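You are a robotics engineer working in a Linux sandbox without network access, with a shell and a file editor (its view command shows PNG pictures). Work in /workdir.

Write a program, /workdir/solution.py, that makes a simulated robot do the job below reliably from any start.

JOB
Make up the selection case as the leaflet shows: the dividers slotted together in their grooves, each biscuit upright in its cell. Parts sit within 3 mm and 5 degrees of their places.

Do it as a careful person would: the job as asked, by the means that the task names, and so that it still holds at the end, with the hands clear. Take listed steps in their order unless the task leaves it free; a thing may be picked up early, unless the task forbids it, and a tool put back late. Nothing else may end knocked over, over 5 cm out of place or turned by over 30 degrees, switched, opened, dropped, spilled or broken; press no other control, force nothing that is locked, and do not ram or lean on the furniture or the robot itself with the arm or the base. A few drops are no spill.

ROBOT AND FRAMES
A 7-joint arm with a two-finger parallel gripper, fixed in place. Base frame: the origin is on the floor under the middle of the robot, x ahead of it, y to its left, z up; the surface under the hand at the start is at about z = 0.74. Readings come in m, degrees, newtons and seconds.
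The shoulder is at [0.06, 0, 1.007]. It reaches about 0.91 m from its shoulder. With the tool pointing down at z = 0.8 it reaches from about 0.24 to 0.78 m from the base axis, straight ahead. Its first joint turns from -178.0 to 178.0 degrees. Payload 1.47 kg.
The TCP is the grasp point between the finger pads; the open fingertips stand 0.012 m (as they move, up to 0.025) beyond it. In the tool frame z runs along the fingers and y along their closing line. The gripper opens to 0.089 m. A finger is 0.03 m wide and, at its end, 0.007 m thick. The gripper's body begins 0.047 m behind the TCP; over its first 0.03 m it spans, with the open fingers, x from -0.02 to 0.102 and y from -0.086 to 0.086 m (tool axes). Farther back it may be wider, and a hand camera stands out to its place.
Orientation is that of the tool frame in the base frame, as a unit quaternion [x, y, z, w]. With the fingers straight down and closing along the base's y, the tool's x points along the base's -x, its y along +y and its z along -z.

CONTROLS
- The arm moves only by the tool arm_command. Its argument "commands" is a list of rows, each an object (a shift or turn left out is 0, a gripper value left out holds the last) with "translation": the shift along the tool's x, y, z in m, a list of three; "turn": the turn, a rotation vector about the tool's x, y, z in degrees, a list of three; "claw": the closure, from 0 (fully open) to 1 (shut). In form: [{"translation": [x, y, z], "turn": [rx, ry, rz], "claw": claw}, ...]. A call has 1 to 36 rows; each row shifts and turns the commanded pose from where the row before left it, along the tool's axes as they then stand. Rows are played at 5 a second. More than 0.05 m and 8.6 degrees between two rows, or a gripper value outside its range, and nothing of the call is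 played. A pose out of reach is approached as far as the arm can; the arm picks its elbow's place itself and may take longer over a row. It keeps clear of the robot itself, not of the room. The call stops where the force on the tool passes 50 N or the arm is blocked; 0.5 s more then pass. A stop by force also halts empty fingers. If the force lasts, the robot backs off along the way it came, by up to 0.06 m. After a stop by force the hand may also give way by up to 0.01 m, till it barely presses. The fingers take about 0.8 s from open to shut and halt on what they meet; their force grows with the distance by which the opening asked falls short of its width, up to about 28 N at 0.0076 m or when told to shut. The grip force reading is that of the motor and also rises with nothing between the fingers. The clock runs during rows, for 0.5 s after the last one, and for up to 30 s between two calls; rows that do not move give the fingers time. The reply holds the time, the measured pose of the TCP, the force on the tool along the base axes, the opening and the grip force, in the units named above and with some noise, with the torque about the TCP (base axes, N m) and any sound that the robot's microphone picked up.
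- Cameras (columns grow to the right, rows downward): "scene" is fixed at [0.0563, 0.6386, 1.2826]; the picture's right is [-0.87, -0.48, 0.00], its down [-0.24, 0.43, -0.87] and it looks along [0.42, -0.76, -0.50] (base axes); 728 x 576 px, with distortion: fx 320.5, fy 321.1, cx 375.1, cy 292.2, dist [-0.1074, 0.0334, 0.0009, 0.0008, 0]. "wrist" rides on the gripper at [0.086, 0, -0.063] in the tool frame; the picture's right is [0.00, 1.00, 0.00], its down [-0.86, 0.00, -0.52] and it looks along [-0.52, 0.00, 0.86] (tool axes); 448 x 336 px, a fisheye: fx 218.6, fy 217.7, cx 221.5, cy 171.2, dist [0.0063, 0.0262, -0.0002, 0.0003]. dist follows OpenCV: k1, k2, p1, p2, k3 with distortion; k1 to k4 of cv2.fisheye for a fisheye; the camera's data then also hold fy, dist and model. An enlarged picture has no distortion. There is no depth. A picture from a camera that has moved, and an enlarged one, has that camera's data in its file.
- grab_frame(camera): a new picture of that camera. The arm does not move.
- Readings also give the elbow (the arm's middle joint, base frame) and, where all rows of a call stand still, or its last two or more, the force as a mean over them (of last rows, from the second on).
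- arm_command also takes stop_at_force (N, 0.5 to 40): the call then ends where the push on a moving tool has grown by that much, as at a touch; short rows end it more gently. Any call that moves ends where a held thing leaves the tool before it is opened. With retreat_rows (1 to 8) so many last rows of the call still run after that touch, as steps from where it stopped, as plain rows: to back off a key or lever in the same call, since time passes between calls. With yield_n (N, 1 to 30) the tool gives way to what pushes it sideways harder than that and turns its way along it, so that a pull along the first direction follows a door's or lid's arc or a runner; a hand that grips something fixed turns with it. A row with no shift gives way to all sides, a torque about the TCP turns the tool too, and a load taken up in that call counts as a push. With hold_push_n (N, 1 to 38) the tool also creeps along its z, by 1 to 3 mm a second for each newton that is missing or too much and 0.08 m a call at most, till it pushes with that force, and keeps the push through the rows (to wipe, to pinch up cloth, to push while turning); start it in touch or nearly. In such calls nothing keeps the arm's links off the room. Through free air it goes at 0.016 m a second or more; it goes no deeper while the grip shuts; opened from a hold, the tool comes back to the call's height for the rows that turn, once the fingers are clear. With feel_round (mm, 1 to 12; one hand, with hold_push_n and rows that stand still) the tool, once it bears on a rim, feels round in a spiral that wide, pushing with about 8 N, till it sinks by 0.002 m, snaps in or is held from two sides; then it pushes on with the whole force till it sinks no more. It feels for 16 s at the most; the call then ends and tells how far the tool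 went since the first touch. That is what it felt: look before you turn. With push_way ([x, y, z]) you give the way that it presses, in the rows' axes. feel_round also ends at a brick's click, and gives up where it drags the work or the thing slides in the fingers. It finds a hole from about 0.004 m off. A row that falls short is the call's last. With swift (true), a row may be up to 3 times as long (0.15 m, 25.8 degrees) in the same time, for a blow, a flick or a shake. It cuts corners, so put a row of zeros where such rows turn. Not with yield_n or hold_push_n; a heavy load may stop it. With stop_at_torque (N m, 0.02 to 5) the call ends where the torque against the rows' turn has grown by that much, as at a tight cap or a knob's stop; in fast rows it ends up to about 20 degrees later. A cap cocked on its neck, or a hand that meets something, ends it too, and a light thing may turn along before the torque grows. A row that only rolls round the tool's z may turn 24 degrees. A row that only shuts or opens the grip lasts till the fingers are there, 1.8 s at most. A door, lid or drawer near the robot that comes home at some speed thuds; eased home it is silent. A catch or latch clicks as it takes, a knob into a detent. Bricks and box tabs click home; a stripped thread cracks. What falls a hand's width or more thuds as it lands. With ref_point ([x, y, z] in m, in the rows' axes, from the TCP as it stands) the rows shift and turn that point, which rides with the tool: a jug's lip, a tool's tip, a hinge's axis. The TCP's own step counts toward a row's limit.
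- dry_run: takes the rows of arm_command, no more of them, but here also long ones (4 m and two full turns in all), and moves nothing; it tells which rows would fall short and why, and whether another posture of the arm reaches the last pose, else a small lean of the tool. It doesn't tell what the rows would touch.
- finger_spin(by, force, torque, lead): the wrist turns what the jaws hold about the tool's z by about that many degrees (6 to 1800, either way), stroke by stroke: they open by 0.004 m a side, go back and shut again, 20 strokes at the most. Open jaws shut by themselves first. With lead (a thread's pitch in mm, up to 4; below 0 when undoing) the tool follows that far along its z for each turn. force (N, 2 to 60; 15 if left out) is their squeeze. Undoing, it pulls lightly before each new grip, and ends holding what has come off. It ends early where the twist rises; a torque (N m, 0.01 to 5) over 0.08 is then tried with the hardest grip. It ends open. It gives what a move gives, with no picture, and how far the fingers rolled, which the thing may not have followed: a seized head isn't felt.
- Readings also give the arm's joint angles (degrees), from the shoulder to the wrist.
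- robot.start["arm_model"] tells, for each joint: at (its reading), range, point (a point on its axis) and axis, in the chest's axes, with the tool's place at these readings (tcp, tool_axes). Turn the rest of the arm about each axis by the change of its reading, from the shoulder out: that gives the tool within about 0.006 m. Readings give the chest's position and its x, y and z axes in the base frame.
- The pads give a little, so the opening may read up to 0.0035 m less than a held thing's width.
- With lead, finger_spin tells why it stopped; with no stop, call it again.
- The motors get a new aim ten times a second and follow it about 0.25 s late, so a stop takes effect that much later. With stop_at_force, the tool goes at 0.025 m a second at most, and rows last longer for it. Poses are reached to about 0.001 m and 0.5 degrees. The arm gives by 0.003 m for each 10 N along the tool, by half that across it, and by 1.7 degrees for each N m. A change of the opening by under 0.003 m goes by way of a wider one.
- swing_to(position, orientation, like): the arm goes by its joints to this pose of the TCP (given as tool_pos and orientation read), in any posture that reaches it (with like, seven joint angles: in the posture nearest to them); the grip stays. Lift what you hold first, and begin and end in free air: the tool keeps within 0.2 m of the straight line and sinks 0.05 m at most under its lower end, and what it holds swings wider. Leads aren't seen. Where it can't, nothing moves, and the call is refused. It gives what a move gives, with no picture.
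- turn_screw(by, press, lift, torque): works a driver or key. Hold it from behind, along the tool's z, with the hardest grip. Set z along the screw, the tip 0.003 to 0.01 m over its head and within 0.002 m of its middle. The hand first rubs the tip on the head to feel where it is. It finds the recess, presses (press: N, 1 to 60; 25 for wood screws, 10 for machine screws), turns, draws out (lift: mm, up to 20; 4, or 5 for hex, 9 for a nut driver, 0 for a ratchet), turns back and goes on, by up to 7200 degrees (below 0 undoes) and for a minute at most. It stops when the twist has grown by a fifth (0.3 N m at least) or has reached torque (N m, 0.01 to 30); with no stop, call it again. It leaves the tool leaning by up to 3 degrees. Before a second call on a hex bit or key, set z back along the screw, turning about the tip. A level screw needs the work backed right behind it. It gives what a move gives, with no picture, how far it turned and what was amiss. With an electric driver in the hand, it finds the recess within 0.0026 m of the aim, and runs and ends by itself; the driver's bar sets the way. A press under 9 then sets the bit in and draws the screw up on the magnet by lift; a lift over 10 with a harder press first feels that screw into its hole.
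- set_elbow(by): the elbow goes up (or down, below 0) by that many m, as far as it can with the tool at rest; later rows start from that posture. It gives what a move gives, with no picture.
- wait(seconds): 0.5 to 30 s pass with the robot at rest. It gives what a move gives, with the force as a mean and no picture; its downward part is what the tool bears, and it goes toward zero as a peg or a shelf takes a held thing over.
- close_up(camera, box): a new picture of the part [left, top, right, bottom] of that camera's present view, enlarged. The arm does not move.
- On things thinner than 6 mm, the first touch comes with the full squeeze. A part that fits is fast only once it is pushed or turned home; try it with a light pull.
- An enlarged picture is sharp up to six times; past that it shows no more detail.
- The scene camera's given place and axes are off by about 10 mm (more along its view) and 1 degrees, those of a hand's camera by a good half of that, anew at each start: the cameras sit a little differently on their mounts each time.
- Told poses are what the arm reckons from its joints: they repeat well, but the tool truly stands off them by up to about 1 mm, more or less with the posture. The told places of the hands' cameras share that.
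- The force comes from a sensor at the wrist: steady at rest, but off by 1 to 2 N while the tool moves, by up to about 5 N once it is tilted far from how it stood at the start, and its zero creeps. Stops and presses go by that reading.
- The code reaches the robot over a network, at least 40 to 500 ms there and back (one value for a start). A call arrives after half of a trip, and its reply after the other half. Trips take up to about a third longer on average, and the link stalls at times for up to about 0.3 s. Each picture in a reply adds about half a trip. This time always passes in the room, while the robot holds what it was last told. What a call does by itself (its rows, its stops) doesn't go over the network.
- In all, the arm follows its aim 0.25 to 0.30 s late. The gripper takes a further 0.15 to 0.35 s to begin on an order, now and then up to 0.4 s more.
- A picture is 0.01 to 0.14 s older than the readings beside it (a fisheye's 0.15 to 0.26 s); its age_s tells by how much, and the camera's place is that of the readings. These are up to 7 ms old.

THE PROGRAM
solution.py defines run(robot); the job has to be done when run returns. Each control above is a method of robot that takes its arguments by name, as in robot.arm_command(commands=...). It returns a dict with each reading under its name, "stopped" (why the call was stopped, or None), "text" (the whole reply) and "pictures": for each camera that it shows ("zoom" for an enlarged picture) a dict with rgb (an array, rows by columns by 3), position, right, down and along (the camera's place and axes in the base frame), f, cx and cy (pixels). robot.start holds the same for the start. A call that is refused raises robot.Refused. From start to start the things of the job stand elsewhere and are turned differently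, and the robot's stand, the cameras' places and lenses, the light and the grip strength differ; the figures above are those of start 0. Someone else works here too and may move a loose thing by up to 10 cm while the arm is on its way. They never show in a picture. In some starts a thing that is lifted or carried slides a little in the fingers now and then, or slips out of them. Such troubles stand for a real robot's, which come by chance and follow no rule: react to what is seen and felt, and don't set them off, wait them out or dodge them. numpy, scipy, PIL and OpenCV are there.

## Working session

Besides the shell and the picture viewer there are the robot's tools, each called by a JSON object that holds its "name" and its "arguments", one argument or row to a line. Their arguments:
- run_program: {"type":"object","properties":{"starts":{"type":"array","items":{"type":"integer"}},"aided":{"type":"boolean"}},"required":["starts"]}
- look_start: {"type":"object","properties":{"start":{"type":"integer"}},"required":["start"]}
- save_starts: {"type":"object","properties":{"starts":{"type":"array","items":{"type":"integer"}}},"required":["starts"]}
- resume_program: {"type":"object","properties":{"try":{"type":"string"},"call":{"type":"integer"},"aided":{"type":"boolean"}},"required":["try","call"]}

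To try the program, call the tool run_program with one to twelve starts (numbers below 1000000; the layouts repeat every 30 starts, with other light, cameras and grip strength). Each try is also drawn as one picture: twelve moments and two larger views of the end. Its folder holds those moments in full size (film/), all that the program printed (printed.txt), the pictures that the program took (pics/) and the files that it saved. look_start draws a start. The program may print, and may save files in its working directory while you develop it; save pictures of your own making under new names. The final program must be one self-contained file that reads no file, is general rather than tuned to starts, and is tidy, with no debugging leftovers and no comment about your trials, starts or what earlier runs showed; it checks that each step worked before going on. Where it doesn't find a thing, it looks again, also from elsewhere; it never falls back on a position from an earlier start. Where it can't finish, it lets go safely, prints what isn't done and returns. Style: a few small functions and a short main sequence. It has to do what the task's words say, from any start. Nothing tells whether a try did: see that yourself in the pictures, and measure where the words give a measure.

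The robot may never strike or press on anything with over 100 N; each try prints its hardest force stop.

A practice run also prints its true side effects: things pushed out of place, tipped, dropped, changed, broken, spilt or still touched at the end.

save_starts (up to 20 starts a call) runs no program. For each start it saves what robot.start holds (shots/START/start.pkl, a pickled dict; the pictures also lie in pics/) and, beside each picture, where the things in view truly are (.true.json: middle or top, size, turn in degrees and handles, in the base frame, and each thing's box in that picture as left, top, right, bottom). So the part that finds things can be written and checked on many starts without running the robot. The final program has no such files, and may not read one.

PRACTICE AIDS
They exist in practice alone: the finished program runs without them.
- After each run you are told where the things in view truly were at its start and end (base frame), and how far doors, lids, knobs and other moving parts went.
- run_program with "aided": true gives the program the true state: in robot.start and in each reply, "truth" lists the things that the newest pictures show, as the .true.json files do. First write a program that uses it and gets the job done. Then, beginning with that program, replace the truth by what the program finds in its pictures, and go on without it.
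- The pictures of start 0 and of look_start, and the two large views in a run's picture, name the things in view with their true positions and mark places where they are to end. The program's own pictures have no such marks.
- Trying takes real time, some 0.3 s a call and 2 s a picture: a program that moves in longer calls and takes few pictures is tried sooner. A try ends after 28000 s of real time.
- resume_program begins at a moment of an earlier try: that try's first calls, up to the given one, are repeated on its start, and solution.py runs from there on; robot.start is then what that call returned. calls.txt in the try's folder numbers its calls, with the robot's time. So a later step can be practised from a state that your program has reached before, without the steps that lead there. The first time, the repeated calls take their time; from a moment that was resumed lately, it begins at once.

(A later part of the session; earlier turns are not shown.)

View /workdir/pics/a.png

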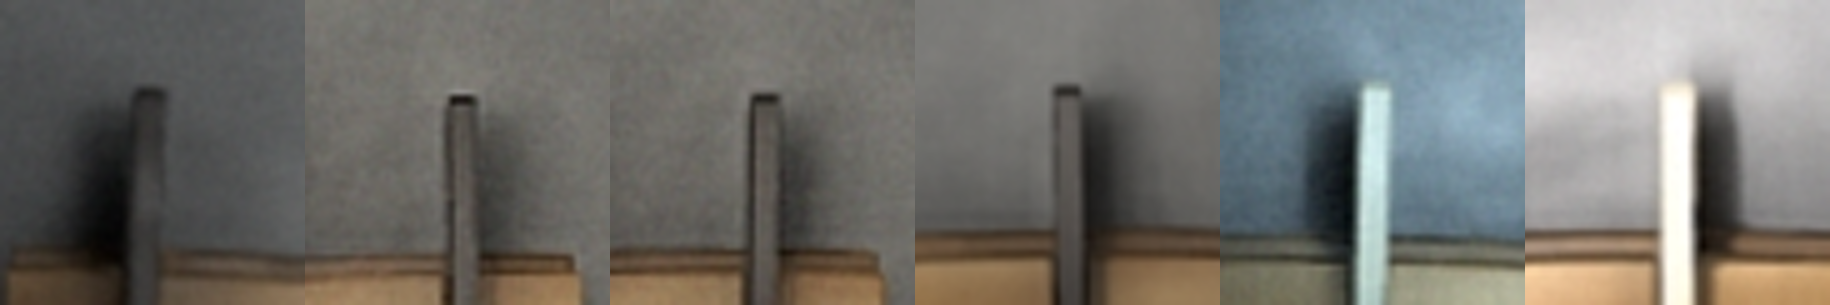

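```bash
cd /workdir && wc -l p*.py && cat p1_core.py && cat p2_see.py
```

```text
  136 p1_core.py
  287 p2_see.py
  306 p3_plan.py
  262 p4_job.py
   71 p9_log.py
 1062 total
"""Makes up the selection case: two cream dividers, two black ones across them, then nine biscuits.

A hand pose is (x, y, z, heading, lean, roll): the TCP, the bearing of the camera's side of the hand, the
tilt of the fingers toward that bearing and their tilt across it. The place of a thing is (x, y, z, yaw),
with z at its foot. Lengths are in metres, angles in degrees.
"""
import contextlib
import itertools
from collections import namedtuple

import cv2
import numpy as np
from scipy import ndimage
from scipy.optimize import least_squares
from scipy.spatial.transform import Rotation

TABLE = 0.74
CASE_HALF, CASE_HEIGHT, CASE_FLOOR, PITCH = 0.1, 0.03, TABLE + 0.006, 0.062
DIVIDER_LENGTH, DIVIDER_THICK, DIVIDER_HEIGHT, RACK_FLOOR = 0.189, 0.004, 0.024, TABLE + 0.008
LEAFLET_HALF, LEAFLET_HEIGHT, LEAFLET_SLANT = 0.21, 0.265, 27
BISCUIT_RADIUS, BISCUIT_HEIGHT = 0.0205, 0.027
BENCH_MIDDLE, BENCH_SPAN = np.array([0.6, 0.1, TABLE, 0.0]), (0.38, 0.54)
OPEN, TRAVEL_HEIGHT, FORBIDDEN, SEEN = 0.089, 0.825, 1000, 0.16
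SHOULDER, CAMERA_ON_HAND = np.array([0.06, 0.0, 1.007]), np.array([0.086, 0.0, -0.063])
REST, EASY_JOINTS = np.array([0.5, -0.1, 1.02, 90, 0, 0]), [-12, 0, 0, 105, 0, 70, -102]
FINGERS_DOWN = np.diag([1.0, -1.0, -1.0])
Z = np.array([0.0, 0.0, 1.0])

# The leaflet's steps. Places are in cells from the middle of the case, along its labelled wall and across it.
Part = namedtuple('Part', 'kind along across turn', defaults=[0])
PARTS = [Part('cream', 0, 0.5), Part('cream', 0, -0.5), Part('black', 0.5, 0, 90), Part('black', -0.5, 0, 90),
         Part('lemon', 0, 0), Part('jam', -1, 0), Part('jam', 1, 0), Part('chocolate', 0, 1), Part('chocolate', 0, -1),
         Part('pistachio', -1, 1), Part('pistachio', 1, -1), Part('gem', 1, 1), Part('gem', -1, -1)]
CASE_WALLS = [(0, 1.55, 0), (0, -1.55, 0), (1.55, 0, 90), (-1.55, 0, 90)]
Thing = namedtuple('Thing', 'kind place score')


class Trouble(Exception):
    """A step did not go as it should."""


class OutOfReach(Trouble):
    """No pose of the hand gets to a place."""


class Missing(Trouble):
    """A part is nowhere to be seen."""


# ---------------------------------------------------------------- geometry

def wrap(angle, period=360):
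    return (angle + period / 2) % period - period / 2


def bearing(angle):
    """The level unit vector at this angle from the base's x."""
    angle = np.radians(angle)
    return np.stack([np.cos(angle), np.sin(angle), np.zeros_like(angle)], -1)


def apart(a, b):
    return np.hypot(a[..., 0] - b[..., 0], a[..., 1] - b[..., 1])


def sides(yaw):
    """The level unit vectors along this yaw and across it."""
    return bearing(yaw + np.array([0, 90]))


def relative(points, place):
    """The points' level offsets from the place, along its yaw and across it."""
    return (points[..., :3] - place[:3]) @ sides(place[3]).T


def grid(*ranges):
    return np.stack(np.meshgrid(*ranges, indexing='ij'), -1).astype(float)


def axes(pose):
    """The tool's axes, as columns, for one hand pose or many."""
    angles = np.asarray(pose)[..., [3, 5, 4]] * [1, 1, -1]
    return Rotation.from_euler('ZXY', angles, degrees=True).as_matrix() @ FINGERS_DOWN


def shifted(pose, shift):
    return np.concatenate([pose[..., :3] + shift, pose[..., 3:]], -1)


def fingertip(opening):
    """How far the fingertips stand beyond the TCP; they swing on links."""
    return np.sqrt(0.055 ** 2 - (opening / 2 - 0.009) ** 2) - 0.03


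# ---------------------------------------------------------------- pictures

class View:
    """A picture of the wrist camera, read at points of the room."""

    def __init__(self, picture, pose, opening, mount, tint):
        self.picture, self.pose, self.opening = picture, pose, opening
        self.rgb = np.minimum(picture['rgb'] / tint, 255 / tint.max()).astype(np.float32)
        self.remount(mount)

    def remount(self, mount):
        """Corrects the told camera by a shift and a turn in its own axes."""
        told = np.stack([self.picture[key] for key in ('right', 'down', 'along')], 1)
        self.eye = self.pose[:3] + axes(self.pose) @ CAMERA_ON_HAND + told @ mount[:3]
        self.axes = told @ Rotation.from_rotvec(mount[3:]).as_matrix()

    def pixels(self, points):
        rays = (points - self.eye) @ self.axes
        off_axis = np.hypot(rays[..., :1], rays[..., 1:2]) + 1e-12
        angle = np.arctan2(off_axis, rays[..., 2:])
        flat = rays[..., :2] / off_axis * angle * np.polyval([*self.picture['dist'][::-1], 1], angle ** 2)
        return flat * [self.picture['f'], self.picture['fy']] + [self.picture['cx'], self.picture['cy']]

    def colours(self, points):
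        where = np.moveaxis(self.pixels(points), -1, 0)[::-1]
        return np.stack([ndimage.map_coordinates(self.rgb[..., k], where, order=1, mode='nearest')
                         for k in range(3)], -1)

    def shows(self, points):
        """Which of the points are in the picture and not behind the hand."""
        half = np.array(self.rgb.shape[1::-1]) / 2
        offset = self.pixels(points) - half
        shown = (np.abs(offset) < half - 3).all(-1) & (np.linalg.norm(offset, axis=-1) < 1.04 * half[0])
        tool = axes(self.pose)
        eye, rays = (self.eye - self.pose[:3]) @ tool, (points - self.eye) @ tool
        slope = rays / np.maximum(-rays[..., :1], 1e-6)
        shown &= eye[2] + slope[..., 2] * (eye[0] - 0.04) > -0.044
        for face in (0.016, 0.008, 0.0, -0.008, -0.016):
            hit = eye + slope * (eye[0] - face)
            up, out = fingertip(self.opening) - hit[..., 2], np.abs(hit[..., 1]) - self.opening / 2
            shown &= (up < -0.003) | (out < -0.003) | (out > np.interp(up, [0, 0.03, 0.06], [0.01, 0.02, 0.06]))
        return shown


def top_view(views, points):
    """The colours at the points, each from the nearest view that shows it, and NaN where none does."""
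    distance = np.array([np.where(view.shows(points), apart(points, view.eye), np.inf) for view in views])
    rgb = np.full(points.shape, np.nan, np.float32)
    for view, own in zip(views, (distance == distance.min(0)) & np.isfinite(distance)):
        rgb[own] = view.colours(points[own])
    return rgb


# ---------------------------------------------------------------- finding and measuring things

STANDING, FALLEN = ('cream', 'black'), ('fallen cream', 'fallen black')
# for each biscuit the height and the radius of its topping, and the range of hues that it shows
TOPPINGS = {'lemon': (0.026, 0.018, 40, 68), 'jam': (0.027, 0.0125, -7, 5), 'chocolate': (0.0245, 0.016, 5, 19),
            'pistachio': (0.0233, 0.019, 72, 88), 'gem': (0.0223, 0.0162, -60, -8)}
# a biscuit that lies on its side or upside down is known by the hue of its paper cup
TUMBLED = {'tumbled lemon': 51, 'tumbled jam': 1, 'tumbled chocolate': 15, 'tumbled pistachio': 95, 'tumbled gem': -16}
# for each kind a mix of red, green and blue that is higher inside its outline than outside
TONES = {'case': (0.7, 0.0, -0.7), 'leaflet': (1.0, 0.0, -0.4), 'cream': (-1.0, 1.8, -0.35), 'black': (-1.2, 0.0, 0.7),
         'lemon': (0.2, 0.4, -0.35), 'jam': (0.15, -0.65, 0.4), 'chocolate': (-0.8, -0.6, 1.15),
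         'pistachio': (-0.3, 0.8, -0.3), 'gem': (0.4, -1.0, 0.6),
         'fallen cream': (-1.0, 1.8, -0.35), 'fallen black': (-1.2, 0.0, 0.7)}
# from close by a black divider can gleam brighter than what is round it, so hue counts for more there
SHEEN = (-0.3, -0.3, 0.8)
# for the rough search: its step, how far inside and outside the outline it looks, and its step of yaw
SEARCHES = {'case': (0.004, 0.004, 0.006, 3), 'leaflet': (0.004, 0.005, 0.008, 1.5),
            **dict.fromkeys(STANDING, (0.002, 0.002, 0.008, 2)), **dict.fromkeys(FALLEN, (0.003, 0.005, 0.006, 2)),
            **dict.fromkeys(TOPPINGS, (0.0015, 0.004, 0.002, 360))}


def rectangle(length, width, yaw, counts):
    """Points along the ends and sides of a level rectangle about the origin, and their outward normals."""
    points, normals = [], []
    for side in range(4):
        out, half, count = bearing(yaw + 90 * side), np.roll([length, width], side) / 2, counts[side % 2]
        along = (np.arange(count) - (count - 1) / 2) * 2 * (half[1] - 0.001) / count
        points.append(half[0] * out + np.outer(along, np.cross(Z, out)))
        normals.append(np.tile(out, (count, 1)))
    return np.concatenate(points), np.concatenate(normals)


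def outline(kind, yaw):
    """The level edge by which a thing is known, with its foot at the origin: points and outward normals."""
    if kind in TOPPINGS:
        height, radius = TOPPINGS[kind][:2]
        normals = bearing(np.arange(0, 360, 5))
        return radius * normals + height * Z, normals
    if kind == 'leaflet':
        along = np.linspace(-LEAFLET_HALF, LEAFLET_HALF, 211)
        return np.outer(along, bearing(yaw + 90)), np.tile(-bearing(yaw), (len(along), 1))
    if kind == 'case':
        points, normals = rectangle(2 * CASE_HALF, 2 * CASE_HALF, yaw, (24, 24))
        return points + CASE_HEIGHT * Z, normals
    width, height = (DIVIDER_HEIGHT, DIVIDER_THICK) if kind in FALLEN else (DIVIDER_THICK, DIVIDER_HEIGHT)
    points, normals = rectangle(DIVIDER_LENGTH - 0.002, width, yaw, (9, 45))
    return points + height * Z, normals


def top_of(kind):
    return outline(kind, 0)[0][0, 2] * Z


def tone(kind, rgb):
    return np.sqrt(rgb + 10) @ np.float32(TONES[kind])


def soften(step):
    return step / (1 + np.abs(step))


def match_map(windows, inner, outer):
    """For each window of a map of tones, how evenly the tone falls from its inner to its outer pixels."""
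    total = squares = 0
    for a, b in zip(inner, outer):
        step = cv2.patchNaNs(soften(windows[..., a[0], a[1]] - windows[..., b[0], b[1]]))
        total, squares = total + step / len(inner), squares + step * step / len(inner)
    return total - 0.6 * np.sqrt(np.abs(squares - total ** 2))


def candidates(kind, views, middle, span):
    """The places within the span (x, y, yaw) of the middle that look most like this kind, with their scores."""
    step, inside, outside, turn = SEARCHES[kind]
    edge = outline(kind, 0)[0]
    margin = int((np.linalg.norm(edge[:, :2], axis=1).max() + outside) / step) + 1
    counts = (np.array(span[:2]) / step).astype(int) + margin
    plane = middle[:3] + grid(*(step * np.arange(-count, count + 1) for count in counts), edge[:1, 2])[:, :, 0]
    tones = cv2.GaussianBlur(tone(kind, top_view(views, plane)), (3, 3), 0)
    windows = np.lib.stride_tricks.sliding_window_view(tones, (2 * margin + 1,) * 2)
    plane = plane[margin:-margin, margin:-margin]
    best, best_yaw = np.zeros((2, *plane.shape[:2]))
    for yaw in middle[3] + turn * np.arange(-(span[2] // turn), span[2] // turn + 1):
        points, normals = (part[::3, :2] / step for part in outline(kind, yaw))
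        score = match_map(windows, *(np.rint(points + gap * normals).astype(int) + margin for gap in (-inside, outside)))
        best_yaw[score > best] = yaw
        best = np.maximum(best, score)
    while best.max() > 0.1:
        peak = np.unravel_index(best.argmax(), best.shape)
        place = np.r_[plane[peak][:2], middle[2], best_yaw[peak]]
        yield Thing(kind, place, best[peak])
        best[(np.abs(relative(plane, place)) < [0.025 if kind in TOPPINGS else 0.15, 0.025]).all(-1)] = 0


def contrast(kind, view, points, gaps):
    """How much more like this kind the view looks a gap inside of the points than a gap outside."""
    step = np.sqrt(view.colours(points - gaps) + 10) - np.sqrt(view.colours(points + gaps) + 10)
    return soften(step @ TONES[kind] + (step @ SHEEN + 0.6 * np.abs(step[..., 1]) if 'black' in kind else 0))


def refine(kind, place, views, freedom, edges=None):
    """Moves the place (along, across, round: as far as each is free) to where its outline, or the edges that face
    the given ways, fit best."""
    moves = np.r_[np.c_[sides(place[3]), [0, 0]], [[0, 0, 0, 500]]]
    rough = [(0.001, 0.0007, 14)] if kind in STANDING + FALLEN else [(0.002, 0.002, 4), (0.0012, 0.0007, 3)]
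    for gap, step, count in rough + [(0.0008, 0.0002, 3)]:
        steps, scores = step * np.arange(-count, count + 1), []
        changes = grid(*(steps if free else [0] for free in freedom)).reshape(-1, 3) @ moves
        turns = Rotation.from_euler('z', -changes[:, 3:], degrees=True).as_matrix()
        for view in views:
            points, normals = outline(kind, place[3])
            if kind == 'case':  # the foot of a wall that faces the camera shows too
                facing = ((view.eye - place[:3] - points) * normals).sum(1) > 0
                points, normals = np.r_[points, points[facing] * [1, 1, 0]], np.r_[normals, normals[facing]]
            used = view.shows(place[:3] + points) & (edges is None or np.inner(normals, edges).max(1) > 0.5)
            moved = points[used] @ turns + (place + changes)[:, None, :3]
            scores.append(contrast(kind, view, moved, gap * normals[used] @ turns))
        scores = np.concatenate(scores, 1)
        if scores.shape[1] < 5:
            return Thing(kind, place, 0.0)
        best = scores.mean(1).argmax()
        place = place + changes[best]
    return Thing(kind, place, scores[best].mean() - 0.6 * scores[best].std())


def measure(kind, guess, views):
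    """The case or a biscuit within a few millimetres of the guess."""
    return refine(kind, guess, views, (1, 1, kind == 'case'))


def toward(place, eye):
    """The level unit vectors along and across the place that point to the eye's side of it."""
    return sides(place[3]) * np.sign(relative(eye, place))[:, None]


def slide_to_end(kind, place, width, view):
    """A divider, moved lengthwise till its nearer end is where the strip stops standing out from both its sides."""
    along, across = toward(place, view.eye)
    spans = np.arange(0.04, 0.135, 0.001)
    line = place[:3] + top_of(kind) + np.outer(spans, along)
    ridge = np.array([[contrast(kind, view, line + side * width / 2, side * gap) for gap in (0.0007, 0.0012, 0.002)]
                      for side in (across, -across)]).max(1).min(0)
    end = spans[np.cumsum(ridge - np.median(ridge[:30]) / 3).argmax()]
    return refine(kind, shifted(place, (end - DIVIDER_LENGTH / 2) * along), [view], (1, 0, 0), [along])


def measure_divider(kind, guess, view):
    """A divider from above. A fallen one may slope, so each edge is fitted alone; its width tells its height."""
    across = sides(guess[3])[1]
    groups = [[across], [-across]] if kind in FALLEN else [[across, -across]]
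    flanks = [refine(kind, guess, [view], (0, 1, 1), edges) for edges in groups]
    width = DIVIDER_HEIGHT + (flanks[0].place - flanks[-1].place)[:3] @ across if kind in FALLEN else DIVIDER_THICK
    place = (flanks[0].place + flanks[-1].place) / 2
    if kind in FALLEN:
        ray = view.eye - place[:3] - top_of(kind)
        rise = np.clip(ray[2] * (1 - DIVIDER_HEIGHT / width), TABLE - place[2], TABLE + 0.035 - place[2])
        place = shifted(place, rise * (Z + ray @ across / ray[2] * across))
    end = slide_to_end(kind, place, min(width, DIVIDER_HEIGHT), view)
    _DBG[kind]=end.score
    return end._replace(score=min(flank.score for flank in flanks) * (kind in STANDING or width > 0.012))


def locate(kind, guess, view):
    """The thing near the guess in a close view, taken to stand at the guess's height."""
    for rough in candidates(kind, [view], guess, (0.03, 0.03, 0) if kind in TOPPINGS else (0.008, 0.016, 6)):
        return measure(kind, rough.place, [view]) if kind in TOPPINGS else measure_divider(kind, rough.place, view)
    return Thing(kind, guess, 0.0)


def sight(kind, guess, view):
    """The thing near the guess in a view from above; a biscuit may stand low or up on something."""
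    if kind not in TOPPINGS:
        return locate(kind, guess, view)
    found = [locate(kind, np.r_[guess[:2], foot, 0], view) for foot in (guess[2], TABLE + 0.015, TABLE + CASE_HEIGHT)]
    return max((thing for thing in found if has_topping(kind, thing.place, [view])),
               key=lambda thing: thing.score, default=Thing(kind, guess, 0.0))


def triangulate(thing, above, aside):
    """A thing that was sighted from above, at the height where the line of sight of a second view meets that one."""
    kind, place, _ = thing
    far = -toward(place, aside.eye)[1]
    if kind in STANDING:
        other = refine(kind, shifted(place, 0.003 * far), [aside], (0, 1, 1), [far])
    else:
        other = locate(kind, place, aside)
    rays = np.array([above.eye - place[:3], aside.eye - other.place[:3]]) - top_of(kind)
    first, second = rays / rays[:, 2:]
    way = far if kind in STANDING else first - second
    rise = np.clip((other.place - place)[:3] @ way / ((first - second) @ way), TABLE - place[2], 0.035)
    thing = locate(kind, shifted(place, rise * (Z if kind in STANDING else first)), above)
    return thing._replace(score=min(thing.score, other.score))


def chroma(rgb):
    """Colours as complex numbers: the size is the saturation and the angle the hue, which glare leaves alone."""
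    rgb = np.nan_to_num(rgb)
    return rgb @ np.exp(2j * np.pi * np.arange(3) / 3) / (rgb.max(-1) + 1)


def has_topping(kind, place, views):
    height, radius, low, high = TOPPINGS[kind]
    disc = np.multiply.outer(np.linspace(0.2, 0.6, 4) * radius, bearing(np.arange(0, 360, 20)))
    colour = chroma(top_view(views, place[:3] + disc + height * Z)).mean()
    return low < np.angle(colour, deg=True) < high and abs(colour) > 0.06


def shows_dough(place, view):
    """Whether there is a tan band under a yellow top. Upside down, a lemon round shows only its yellow cup."""
    x, y, _ = view.eye - place[:3]
    front = 0.019 * bearing(np.degrees(np.arctan2(y, x)) + np.arange(-30, 31, 3))
    band = place[:3] + front + np.multiply.outer(np.arange(0.015, 0.025, 0.0005), [Z])
    return np.angle(chroma(view.colours(band)).mean(1), deg=True).min() < 45


def cups(kind, views, middle, span):
    """Patches of the colour and size of a tumbled biscuit's paper cup. The yaw is that of its axis if it lies level."""
    plane = middle[:3] + grid(*(np.arange(-half, half, 0.001) for half in span[:2]), [0.025])[:, :, 0]
    colour = chroma(cv2.blur(top_view(views, plane), (3, 3))) / np.exp(1j * np.radians(TUMBLED[kind]))
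    alike = (np.abs(np.angle(colour, deg=True)) < 7) & (np.abs(colour) > 0.11)
    labels, count = ndimage.label(ndimage.binary_opening(ndimage.binary_closing(alike), iterations=4))
    for label in range(count):
        points = plane[labels == label + 1, :2]
        variances, directions = np.linalg.eigh(np.cov(points.T))
        if 0.0035 ** 2 < variances[0] and 0.007 ** 2 < variances[1] < 0.015 ** 2:
            yaw = np.degrees(np.arctan2(*directions[::-1, 0])) if variances[1] > 1.4 * variances[0] else 0
            yield Thing(kind, np.r_[points.mean(0), middle[2], yaw], 0.2)


def top_to_left(thing, view):
    """A fallen divider, its yaw such that the edge that belongs on top is to its left. Its notches tell which."""
    notches = grid([-PITCH / 2, PITCH / 2], np.linspace(-0.003, 0.003, 13), [0.007, -0.007])
    points = np.stack([notches[..., 0] + notches[..., 1], notches[..., 2]], -1) @ sides(thing.place[3])
    shade = np.sqrt(view.colours(thing.place[:3] + DIVIDER_THICK * Z + points) + 10)
    left, right = shade.std(1).sum((0, 2))
    return thing._replace(place=thing.place + [0, 0, 0, 180 * ((left > right) != (thing.kind == 'fallen cream'))])


def grain_yaw(case, views):
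    """The case's yaw, turned so that it runs with the grain of its floor, as its labelled wall does."""
    steps = np.linspace(-0.06, 0.06, 61)
    floor = case[:3] + 0.006 * Z + grid(steps, steps) @ sides(case[3])
    nearest = min(views, key=lambda view: apart(view.eye, case))
    shade = np.log(nearest.colours(floor)[..., 1] + 10)
    stripes = [shade.mean(axis) for axis in (0, 1)]
    ripple = [np.abs(ndimage.gaussian_filter1d(line, 2, order=2))[5:-5].mean() for line in stripes]
    return case[3] + 90 * np.argmax(ripple)


def rim_sightings(view, case, reach):
    """Points of the case's rim (along, across), the pixels where that edge shows, and its normals there."""
    points, normals = outline('case', case[3])
    points += case[:3]
    steps, step = np.linspace(-reach, reach, 41, retstep=True)
    rgb = view.colours(points[:, None] + steps[:, None] * normals[:, None])
    fall = ndimage.gaussian_filter1d(rgb[..., 2] - rgb[..., 0], max(1, 0.0006 / step), order=1, mode='nearest') / step
    clear = view.shows(points) & (fall.max(1) > 3000) & (((view.eye - points) * normals).sum(1) < 0)
    points, normals, found = points[clear], normals[clear], steps[fall.argmax(1)][clear]
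    along = view.pixels(points + 0.001 * np.cross(Z, normals)) - view.pixels(points)
    across = along[:, ::-1] * [1, -1] / np.linalg.norm(along, axis=1, keepdims=True)
    return relative(points, case), view.pixels(points + found[:, None] * normals), across


def calibrate(views, case):
    """How the camera sits on its mount and where the case is, from the case's rim in several views."""
    def errors(state, sightings):
        middle = np.r_[state[:2], TABLE + CASE_HEIGHT]
        for view, (rim, pixels, across) in zip(views, sightings):
            view.remount(state[3:])
            yield ((view.pixels(middle + rim @ sides(state[2])) - pixels) * across).sum(1)

    state = np.r_[case[[0, 1, 3]], np.zeros(6)]
    for reach in (0.02, 0.008, 0.004, 0.003):
        sightings = [rim_sightings(view, np.r_[state[:2], TABLE, state[2]], reach) for view in views]
        state = least_squares(lambda trial: np.concatenate([*errors(trial, sightings), 30 * trial[3:]]), state,
                              loss='soft_l1', f_scale=0.3, x_scale='jac').x
    return state[3:], np.r_[state[:2], TABLE, state[2]]
```

```bash
cd /workdir && cat p3_plan.py
```

```text
# ---------------------------------------------------------------- reach and clearance

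def slack(poses):
    """How much farther than these poses the arm could stretch."""
    fingers = axes(poses)[..., 2]
    wrist = poses[..., :3] - 0.2468 * fingers - SHOULDER
    along = (wrist * fingers).sum(-1)
    return 0.6488 - np.hypot(along, np.linalg.norm(np.cross(wrist, fingers), axis=-1) - 0.076)


def hand_balls(opening, with_divider):
    """Balls (x, y, z, radius) in the tool frame that cover the fingers, the hand, the camera and the wrist."""
    tip, pad = fingertip(opening), opening / 2
    balls = [(0.012, pad + 0.003, tip - 0.004, 0.004), (-0.012, pad + 0.003, tip - 0.004, 0.004),
             (0.009, pad + 0.006, tip - 0.018, 0.007), (-0.009, pad + 0.006, tip - 0.018, 0.007),
             (0, pad + 0.003, tip - 0.004, 0.004), (0, pad + 0.005, tip - 0.04, 0.016), (0, pad + 0.02, -0.035, 0.016),
             (0, 0.048 + opening / 4, -0.06, 0.018), (0, 0.02, -0.085, 0.04), (0, 0, -0.14, 0.046), (0, 0, -0.2, 0.05),
             (0, 0, -0.27, 0.065), (0.088, 0.005, -0.068, 0.025), (0.06, 0, -0.11, 0.025)]
    balls += [(x, 0, 0.02, 0.012) for x in (-0.085, -0.045, 0.045, 0.085) if with_divider]
    return np.r_[balls, np.multiply(balls, [1, -1, 1, 1])]


def outside(*excesses):
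    """The distance to a convex body from how far points are beyond each of its faces; below 0 inside it."""
    return np.linalg.norm(np.maximum(excesses, 0), axis=0) + np.minimum(np.max(excesses, axis=0), 0)


def backed(poses, distance):
    """The poses drawn back along the fingers."""
    return shifted(poses, -distance * axes(poses)[..., 2])


def reaching(point, beyond, headings, leans, rolls=(0,)):
    """The hand poses that have the point this far beyond the TCP."""
    return backed(grid(*point[:3, None], wrap(np.array(headings)), leans, rolls).reshape(-1, 6), beyond)


def hover(poses):
    return shifted(poses, 0.045 * Z)


def viewpoints(pose, kind):
    """Two poses over a grasp: one shows a thing of this kind from above, the other from farther aside."""
    along, across = sides(pose[3])
    if kind in STANDING + FALLEN:
        return shifted(pose, 0.085 * Z), shifted(pose, 0.06 * Z - 0.055 * np.sign(across @ pose[:3]) * across)
    return shifted(pose, 0.06 * Z - 0.07 * along), hover(pose)


def scoops(place):
    """The hand poses that have one finger under the top edge of a divider that lies across the case."""
    middle = place[:3] + DIVIDER_THICK / 2 * Z
    return np.r_[reaching(middle, 0.018, [place[3]], [0], [-45]), reaching(middle, 0.018, [place[3] + 180], [0], [45])]


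def waypoints(corners, step):
    """Poses along straight lines through the corners, at most a row's length and turn apart."""
    way = [corners[0]]
    for corner in corners[1:]:
        change = corner - way[-1]
        count = int(np.ceil(max(np.linalg.norm(change[:3]) / step, np.linalg.norm(change[3:]) / 7)))
        way += list(np.linspace(way[-1], corner, count + 1)[1:])
    return np.array(way)


# ---------------------------------------------------------------- the robot and its table

class Arm:
    """The robot's moves and pictures."""

    def __init__(self, robot):
        self.robot, self.reading, self.asked = robot, robot.start, OPEN
        self.mount, self.tint, self.taken_from = np.zeros(6), np.ones(3), None

    @property
    def pose(self):
        turn = Rotation.from_quat(self.reading['orientation']) * Rotation.from_matrix(FINGERS_DOWN)
        heading, roll, pitch = turn.as_euler('ZXY', degrees=True)
        return np.r_[self.reading['tool_pos'], heading, -pitch, roll]

    @property
    def opening(self):
        return self.reading['gripper_width']

    @property
    def holding(self):
        return self.opening > self.asked + 0.0015

    def unwind(self):
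        """Swings to the pose of rest, with the elbow up and the wrist free to turn both ways."""
        self.reading = self.robot.swing_to(position=REST[:3].tolist(), like=EASY_JOINTS,
                                           orientation=Rotation.from_matrix(axes(REST)).as_quat().tolist())

    def play(self, rows, **options):
        """Plays the rows; tells whether a touch ended them."""
        for first in range(0, len(rows), 36):
            self.reading = self.robot.arm_command(commands=rows[first:first + 36], **options)
            stopped = self.reading['stopped']
            if stopped and 'as was asked' in stopped:
                return True
            if stopped:
                self.reading = self.robot.wait(seconds=1)  # the fingers' reading counts only once they are at rest
                raise Trouble(stopped)
        return False

    def move(self, *corners, step=0.035, **options):
        """Goes along straight lines through the corners; tells whether a touch ended that."""
        way = waypoints([self.pose, *corners], step)
        rows = [{'translation': (axes(a).T @ (b - a)[:3]).tolist(),
                 'turn': Rotation.from_matrix(axes(a).T @ axes(b)).as_rotvec(degrees=True).tolist()}
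                for a, b in zip(way, way[1:])]
        touched = self.play(rows + [{}, {}], **options)
        if not touched and np.linalg.norm(self.pose[:3] - way[-1, :3]) > 0.008:
            raise Trouble('the arm fell short of its aim')
        return touched

    def settle(self, pose):
        """Goes to the pose and takes up most of what it is then off by."""
        self.move(pose, step=0.02)
        error = self.pose - pose
        if np.abs(error[:3]).max() > 0.0006 or np.abs(error[3:]).max() > 0.2:
            self.move(pose + error / 2)

    def lower(self, pose, force=3):
        """Sinks gently to the pose or to a touch; tells how far above the pose it ended."""
        self.move(pose, step=0.003, stop_at_force=force)
        return self.pose[2] - pose[2]

    def grip(self, opening):
        if opening != self.asked:
            self.asked = opening
            self.play([{'claw': 1 - opening / OPEN}])

    def look(self):
        picture = self.robot.grab_frame(camera='wrist')['pictures']['wrist']
        return View(picture, self.pose, self.opening, self.mount, self.tint)


class Bench:
    """What is known of the table, and the choice of poses and ways that keep clear of what stands on it."""

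    def __init__(self, arm):
        self.arm, self.case, self.leaflet = arm, None, None
        self.views, self.loose, self.done = [], [], []

    def goal(self, part):
        offset = PITCH * np.array([part.along, part.across]) @ sides(self.case[3])
        foot = TABLE + CASE_HEIGHT if part.kind in FALLEN else CASE_FLOOR
        return np.r_[self.case[:2] + offset[:2], foot, self.case[3] + part.turn]

    def over_case(self, place):
        return np.abs(relative(place, self.case)).max() < CASE_HALF

    def biscuits(self):
        return [thing.place for thing in self.loose if thing.kind in TOPPINGS and thing.score > 0.3]

    def look_from(self, pose):
        """A picture from this pose, or from as near to it as the arm's reach and the leaflet allow."""
        poses = pose - np.outer(np.arange(0, 0.2, 0.005), np.eye(6)[0])
        self.travel(poses[np.argmax((slack(poses) > 0.005) & (self.clearance(poses, self.arm.opening) > 0.005))])
        return self.arm.look()

    def scan(self, shift):
        """Pictures the whole table from above, and finds the case and the leaflet."""
        self.views = []
        for y in np.linspace(-0.27, 0.39, 4)[::-1 if self.arm.pose[1] > 0.06 else 1]:
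            self.views.append(self.look_from(np.array([0.6 - shift, y + shift, 1.02, 90, 15, 0])))
        self.find_furniture()

    def find_furniture(self):
        found = [next(candidates(kind, self.views, BENCH_MIDDLE, (*BENCH_SPAN, turn)), None)
                 for kind, turn in (('case', 45), ('leaflet', 24))]
        if not all(thing and thing.score > 0.25 for thing in found):
            raise Trouble('the case or the leaflet is not to be seen')
        case = measure('case', found[0].place, self.views).place
        case[3] = grain_yaw(case, self.views) if self.case is None else self.case[3] + wrap(case[3] - self.case[3], 90)
        self.case, self.leaflet = case, found[1].place

    def case_views(self):
        """Pictures of the whole case from two opposite sides."""
        headings = (90, -90) if self.arm.pose[3] > 0 else (-90, 90)
        return [self.look_from(np.r_[self.case[:2], 0.9, heading, 0, 0]) for heading in headings]

    def track_case(self, views):
        """Measures the case afresh in close views; tells whether it is still where it was."""
        seen = measure('case', self.case, views)
        steady = apart(seen.place, self.case) < 0.003
        if seen.score >= SEEN:
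            self.case = seen.place
        return seen.score >= SEEN and steady

    def tune_camera(self, shift):
        """Learns the camera's colour cast from the grey table, and its true place on the hand from the case."""
        self.scan(shift)
        rgb = np.concatenate([view.picture['rgb'][20:200, 60:330].reshape(-1, 3) for view in self.views]) + 1.0
        self.arm.tint = np.median(rgb / rgb[:, 1:2], axis=0)
        views = [View(view.picture, view.pose, view.opening, np.zeros(6), self.arm.tint)
                 for view in self.views + self.case_views()]
        mount, self.case = calibrate(views, self.case)
        if not all(self.track_case([view]) for view in views[-2:]):
            raise Trouble('the views of the case disagree')
        self.arm.mount, self.views, self.case = mount, views[:-2], None
        self.find_furniture()
        self.list_loose([*STANDING, *TOPPINGS])

    def survey(self, shift=0.0):
        """Looks afresh for all the parts that are still wanted, however they stand or lie."""
        self.scan(shift)
        wanted = {part.kind for part in PARTS if part not in self.done}
        self.list_loose([kind for kind in (*STANDING, *FALLEN, *TOPPINGS, *TUMBLED) if kind.split()[-1] in wanted])

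    def list_loose(self, kinds):
        self.loose = []
        for kind in kinds:
            middle = np.r_[BENCH_MIDDLE[:2], RACK_FLOOR if kind in STANDING + FALLEN else TABLE + 0.002, 0]
            seen = (cups if kind in TUMBLED else candidates)(kind, self.views, middle, (*BENCH_SPAN, 90))
            self.loose += list(itertools.islice(filter(self.plausible, itertools.islice(seen, 40)), 4))

    def plausible(self, thing):
        """Rules out the leaflet's prints, parts that are already home, and shadows along walls and dividers."""
        kind, place, _ = thing
        back, side = relative(place, self.leaflet)
        if back > -0.01 and abs(side) < LEAFLET_HALF + 0.01:
            return False
        if kind not in STANDING + FALLEN:
            home = any(apart(place, self.goal(part)) < 0.02 for part in self.done if part.kind in TOPPINGS)
            return not home and (kind in TUMBLED or has_topping(kind, place, self.views))
        lines = [self.goal(part) for part in self.done + [Part('wall', *wall) for wall in CASE_WALLS]]
        lines += [other.place for other in self.loose if other.score > 0.36]
        return not any((np.abs(relative(place, line)) < [0.07, 0.017]).all() and abs(wrap(place[3] - line[3], 180)) < 7
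                       for line in lines)

    def take_guess(self, kind):
        """The likeliest place of a loose thing of this kind, struck off the list; one in the case comes first."""
        best = max((thing for thing in self.loose if thing.kind.endswith(kind)), default=None,
                   key=lambda thing: thing.score + 0.3 * self.over_case(thing.place) * (thing.score > 0.32))
        self.loose = [thing for thing in self.loose if thing is not best]
        return best

    def free_spot(self, place, grasp):
        """A plain piece of table or tray, within easy reach, to which a far or tumbled biscuit can be brought."""
        right = min(other[1] for other in self.biscuits() + [place])
        plane = grid(np.arange(0.45, 0.78, 0.003), np.arange(right - 0.03, place[1] + 0.15, 0.003), [TABLE])[:, :, 0]
        shade = np.log(np.nan_to_num(top_view(self.views, plane))[..., 2] + 10)
        rough = ndimage.maximum_filter(ndimage.gaussian_gradient_magnitude(shade, 1), 21, mode='constant', cval=1)
        spots, rough = plane[::2, ::2].reshape(-1, 3), rough[::2, ::2].ravel()
        poses = shifted(np.tile(grasp, (len(spots), 1)), spots - place[:3])
        cost = self.effort(poses, 0.054, place) + 1000 * rough + 100 * np.abs(apart(spots, SHOULDER) - 0.6)
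        return np.r_[spots[cost.argmin()], 0]

    def bridge(self, kind):
        """How a fallen divider is best laid across the case, so that a finger gets under it in the middle cell."""
        def awkwardness(part):
            return self.effort(scoops(self.goal(part)), 0.026, self.case).min() + 10 * self.goal(part)[:2] @ [-1, 0]

        return min((Part(kind, *-0.22 * sides(turn)[1, :2], turn) for turn in range(0, 360, 90)), key=awkwardness)

    def clearance(self, poses, opening, target=None):
        """The hand's room in each pose: from the leaflet and, near a target, from the low things round that."""
        if self.leaflet is None:
            return np.ones(len(poses))
        balls = hand_balls(opening, opening < 0.025)
        points = poses[:, None, :3] + balls[:, :3] @ axes(poses).swapaxes(1, 2)
        height = points[..., 2] - TABLE
        back, side = np.moveaxis(relative(points, self.leaflet), -1, 0)
        cos, sin, _ = bearing(LEAFLET_SLANT)
        gaps = [outside(height * sin - back * cos, np.abs(side) - LEAFLET_HALF, height - LEAFLET_HEIGHT) - 0.006]
        if target is not None:
            gaps.append(height + 0.004)
            gaps += [outside(apart(points, other) - BISCUIT_RADIUS, points[..., 2] - other[2] - BISCUIT_HEIGHT)
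                     for other in self.biscuits() if apart(other, target) > 0.025]
            if not self.over_case(target):
                gaps.append(outside(np.abs(relative(points, self.case)).max(-1) - CASE_HALF, height - CASE_HEIGHT))
        return (np.min(gaps, axis=0) - balls[:, 3]).min(1)

    def effort(self, poses, opening, target):
        """How awkward it is to work on the target in each pose; FORBIDDEN or more where it can't be done."""
        stages = (poses, hover(poses))
        room = np.min([self.clearance(stage, opening, target) for stage in stages], axis=0)
        reach = np.min([slack(stage) for stage in stages], axis=0)
        x, y, _, heading, lean, roll = poses.T
        twist = np.abs(heading - np.degrees(np.arctan2(y, x - SHOULDER[0])))
        turning = np.abs(np.abs(heading) - 90) + np.abs(heading - self.arm.pose[3])
        barred = (self.clearance(poses, opening) < -0.004) | (reach < 0.006) | (twist > 140)
        return np.abs(lean) + 5 * np.abs(roll) + 0.02 * turning + 4000 * np.maximum(0.008 - room, 0) + FORBIDDEN * barred

    def choose(self, poses, opening, target, extra=0):
        effort = self.effort(poses, opening, target)
        if effort.min() >= FORBIDDEN:
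            raise OutOfReach('the hand cannot get there')
        return poses[(effort + extra).argmin()]

    def travel(self, goal):
        """Takes the shortest way, over the things on the table, that leaves the leaflet alone."""
        def cost(corners):
            way = waypoints(corners, 0.015)
            cramped = np.maximum(0.02 - self.clearance(way, self.arm.opening), 0)
            strained = 5 * np.maximum(0.003 - slack(way), 0) + np.maximum(0.22 - apart(way, SHOULDER), 0)
            return apart(way[1:], way[:-1]).sum() + 2000 * ((cramped + strained) ** 2).sum()

        first, last = (shifted(pose, max(TRAVEL_HEIGHT - pose[2], 0) * Z) for pose in (self.arm.pose, goal))
        detours = [0 * Z] + [length * bearing(angle) for length in (0.05, 0.12, 0.22) for angle in (180, 215)]
        ways = ([first, shifted(first, a), shifted(last, b), last] for a in detours for b in detours)
        self.arm.move(*min(ways, key=cost), goal)
```

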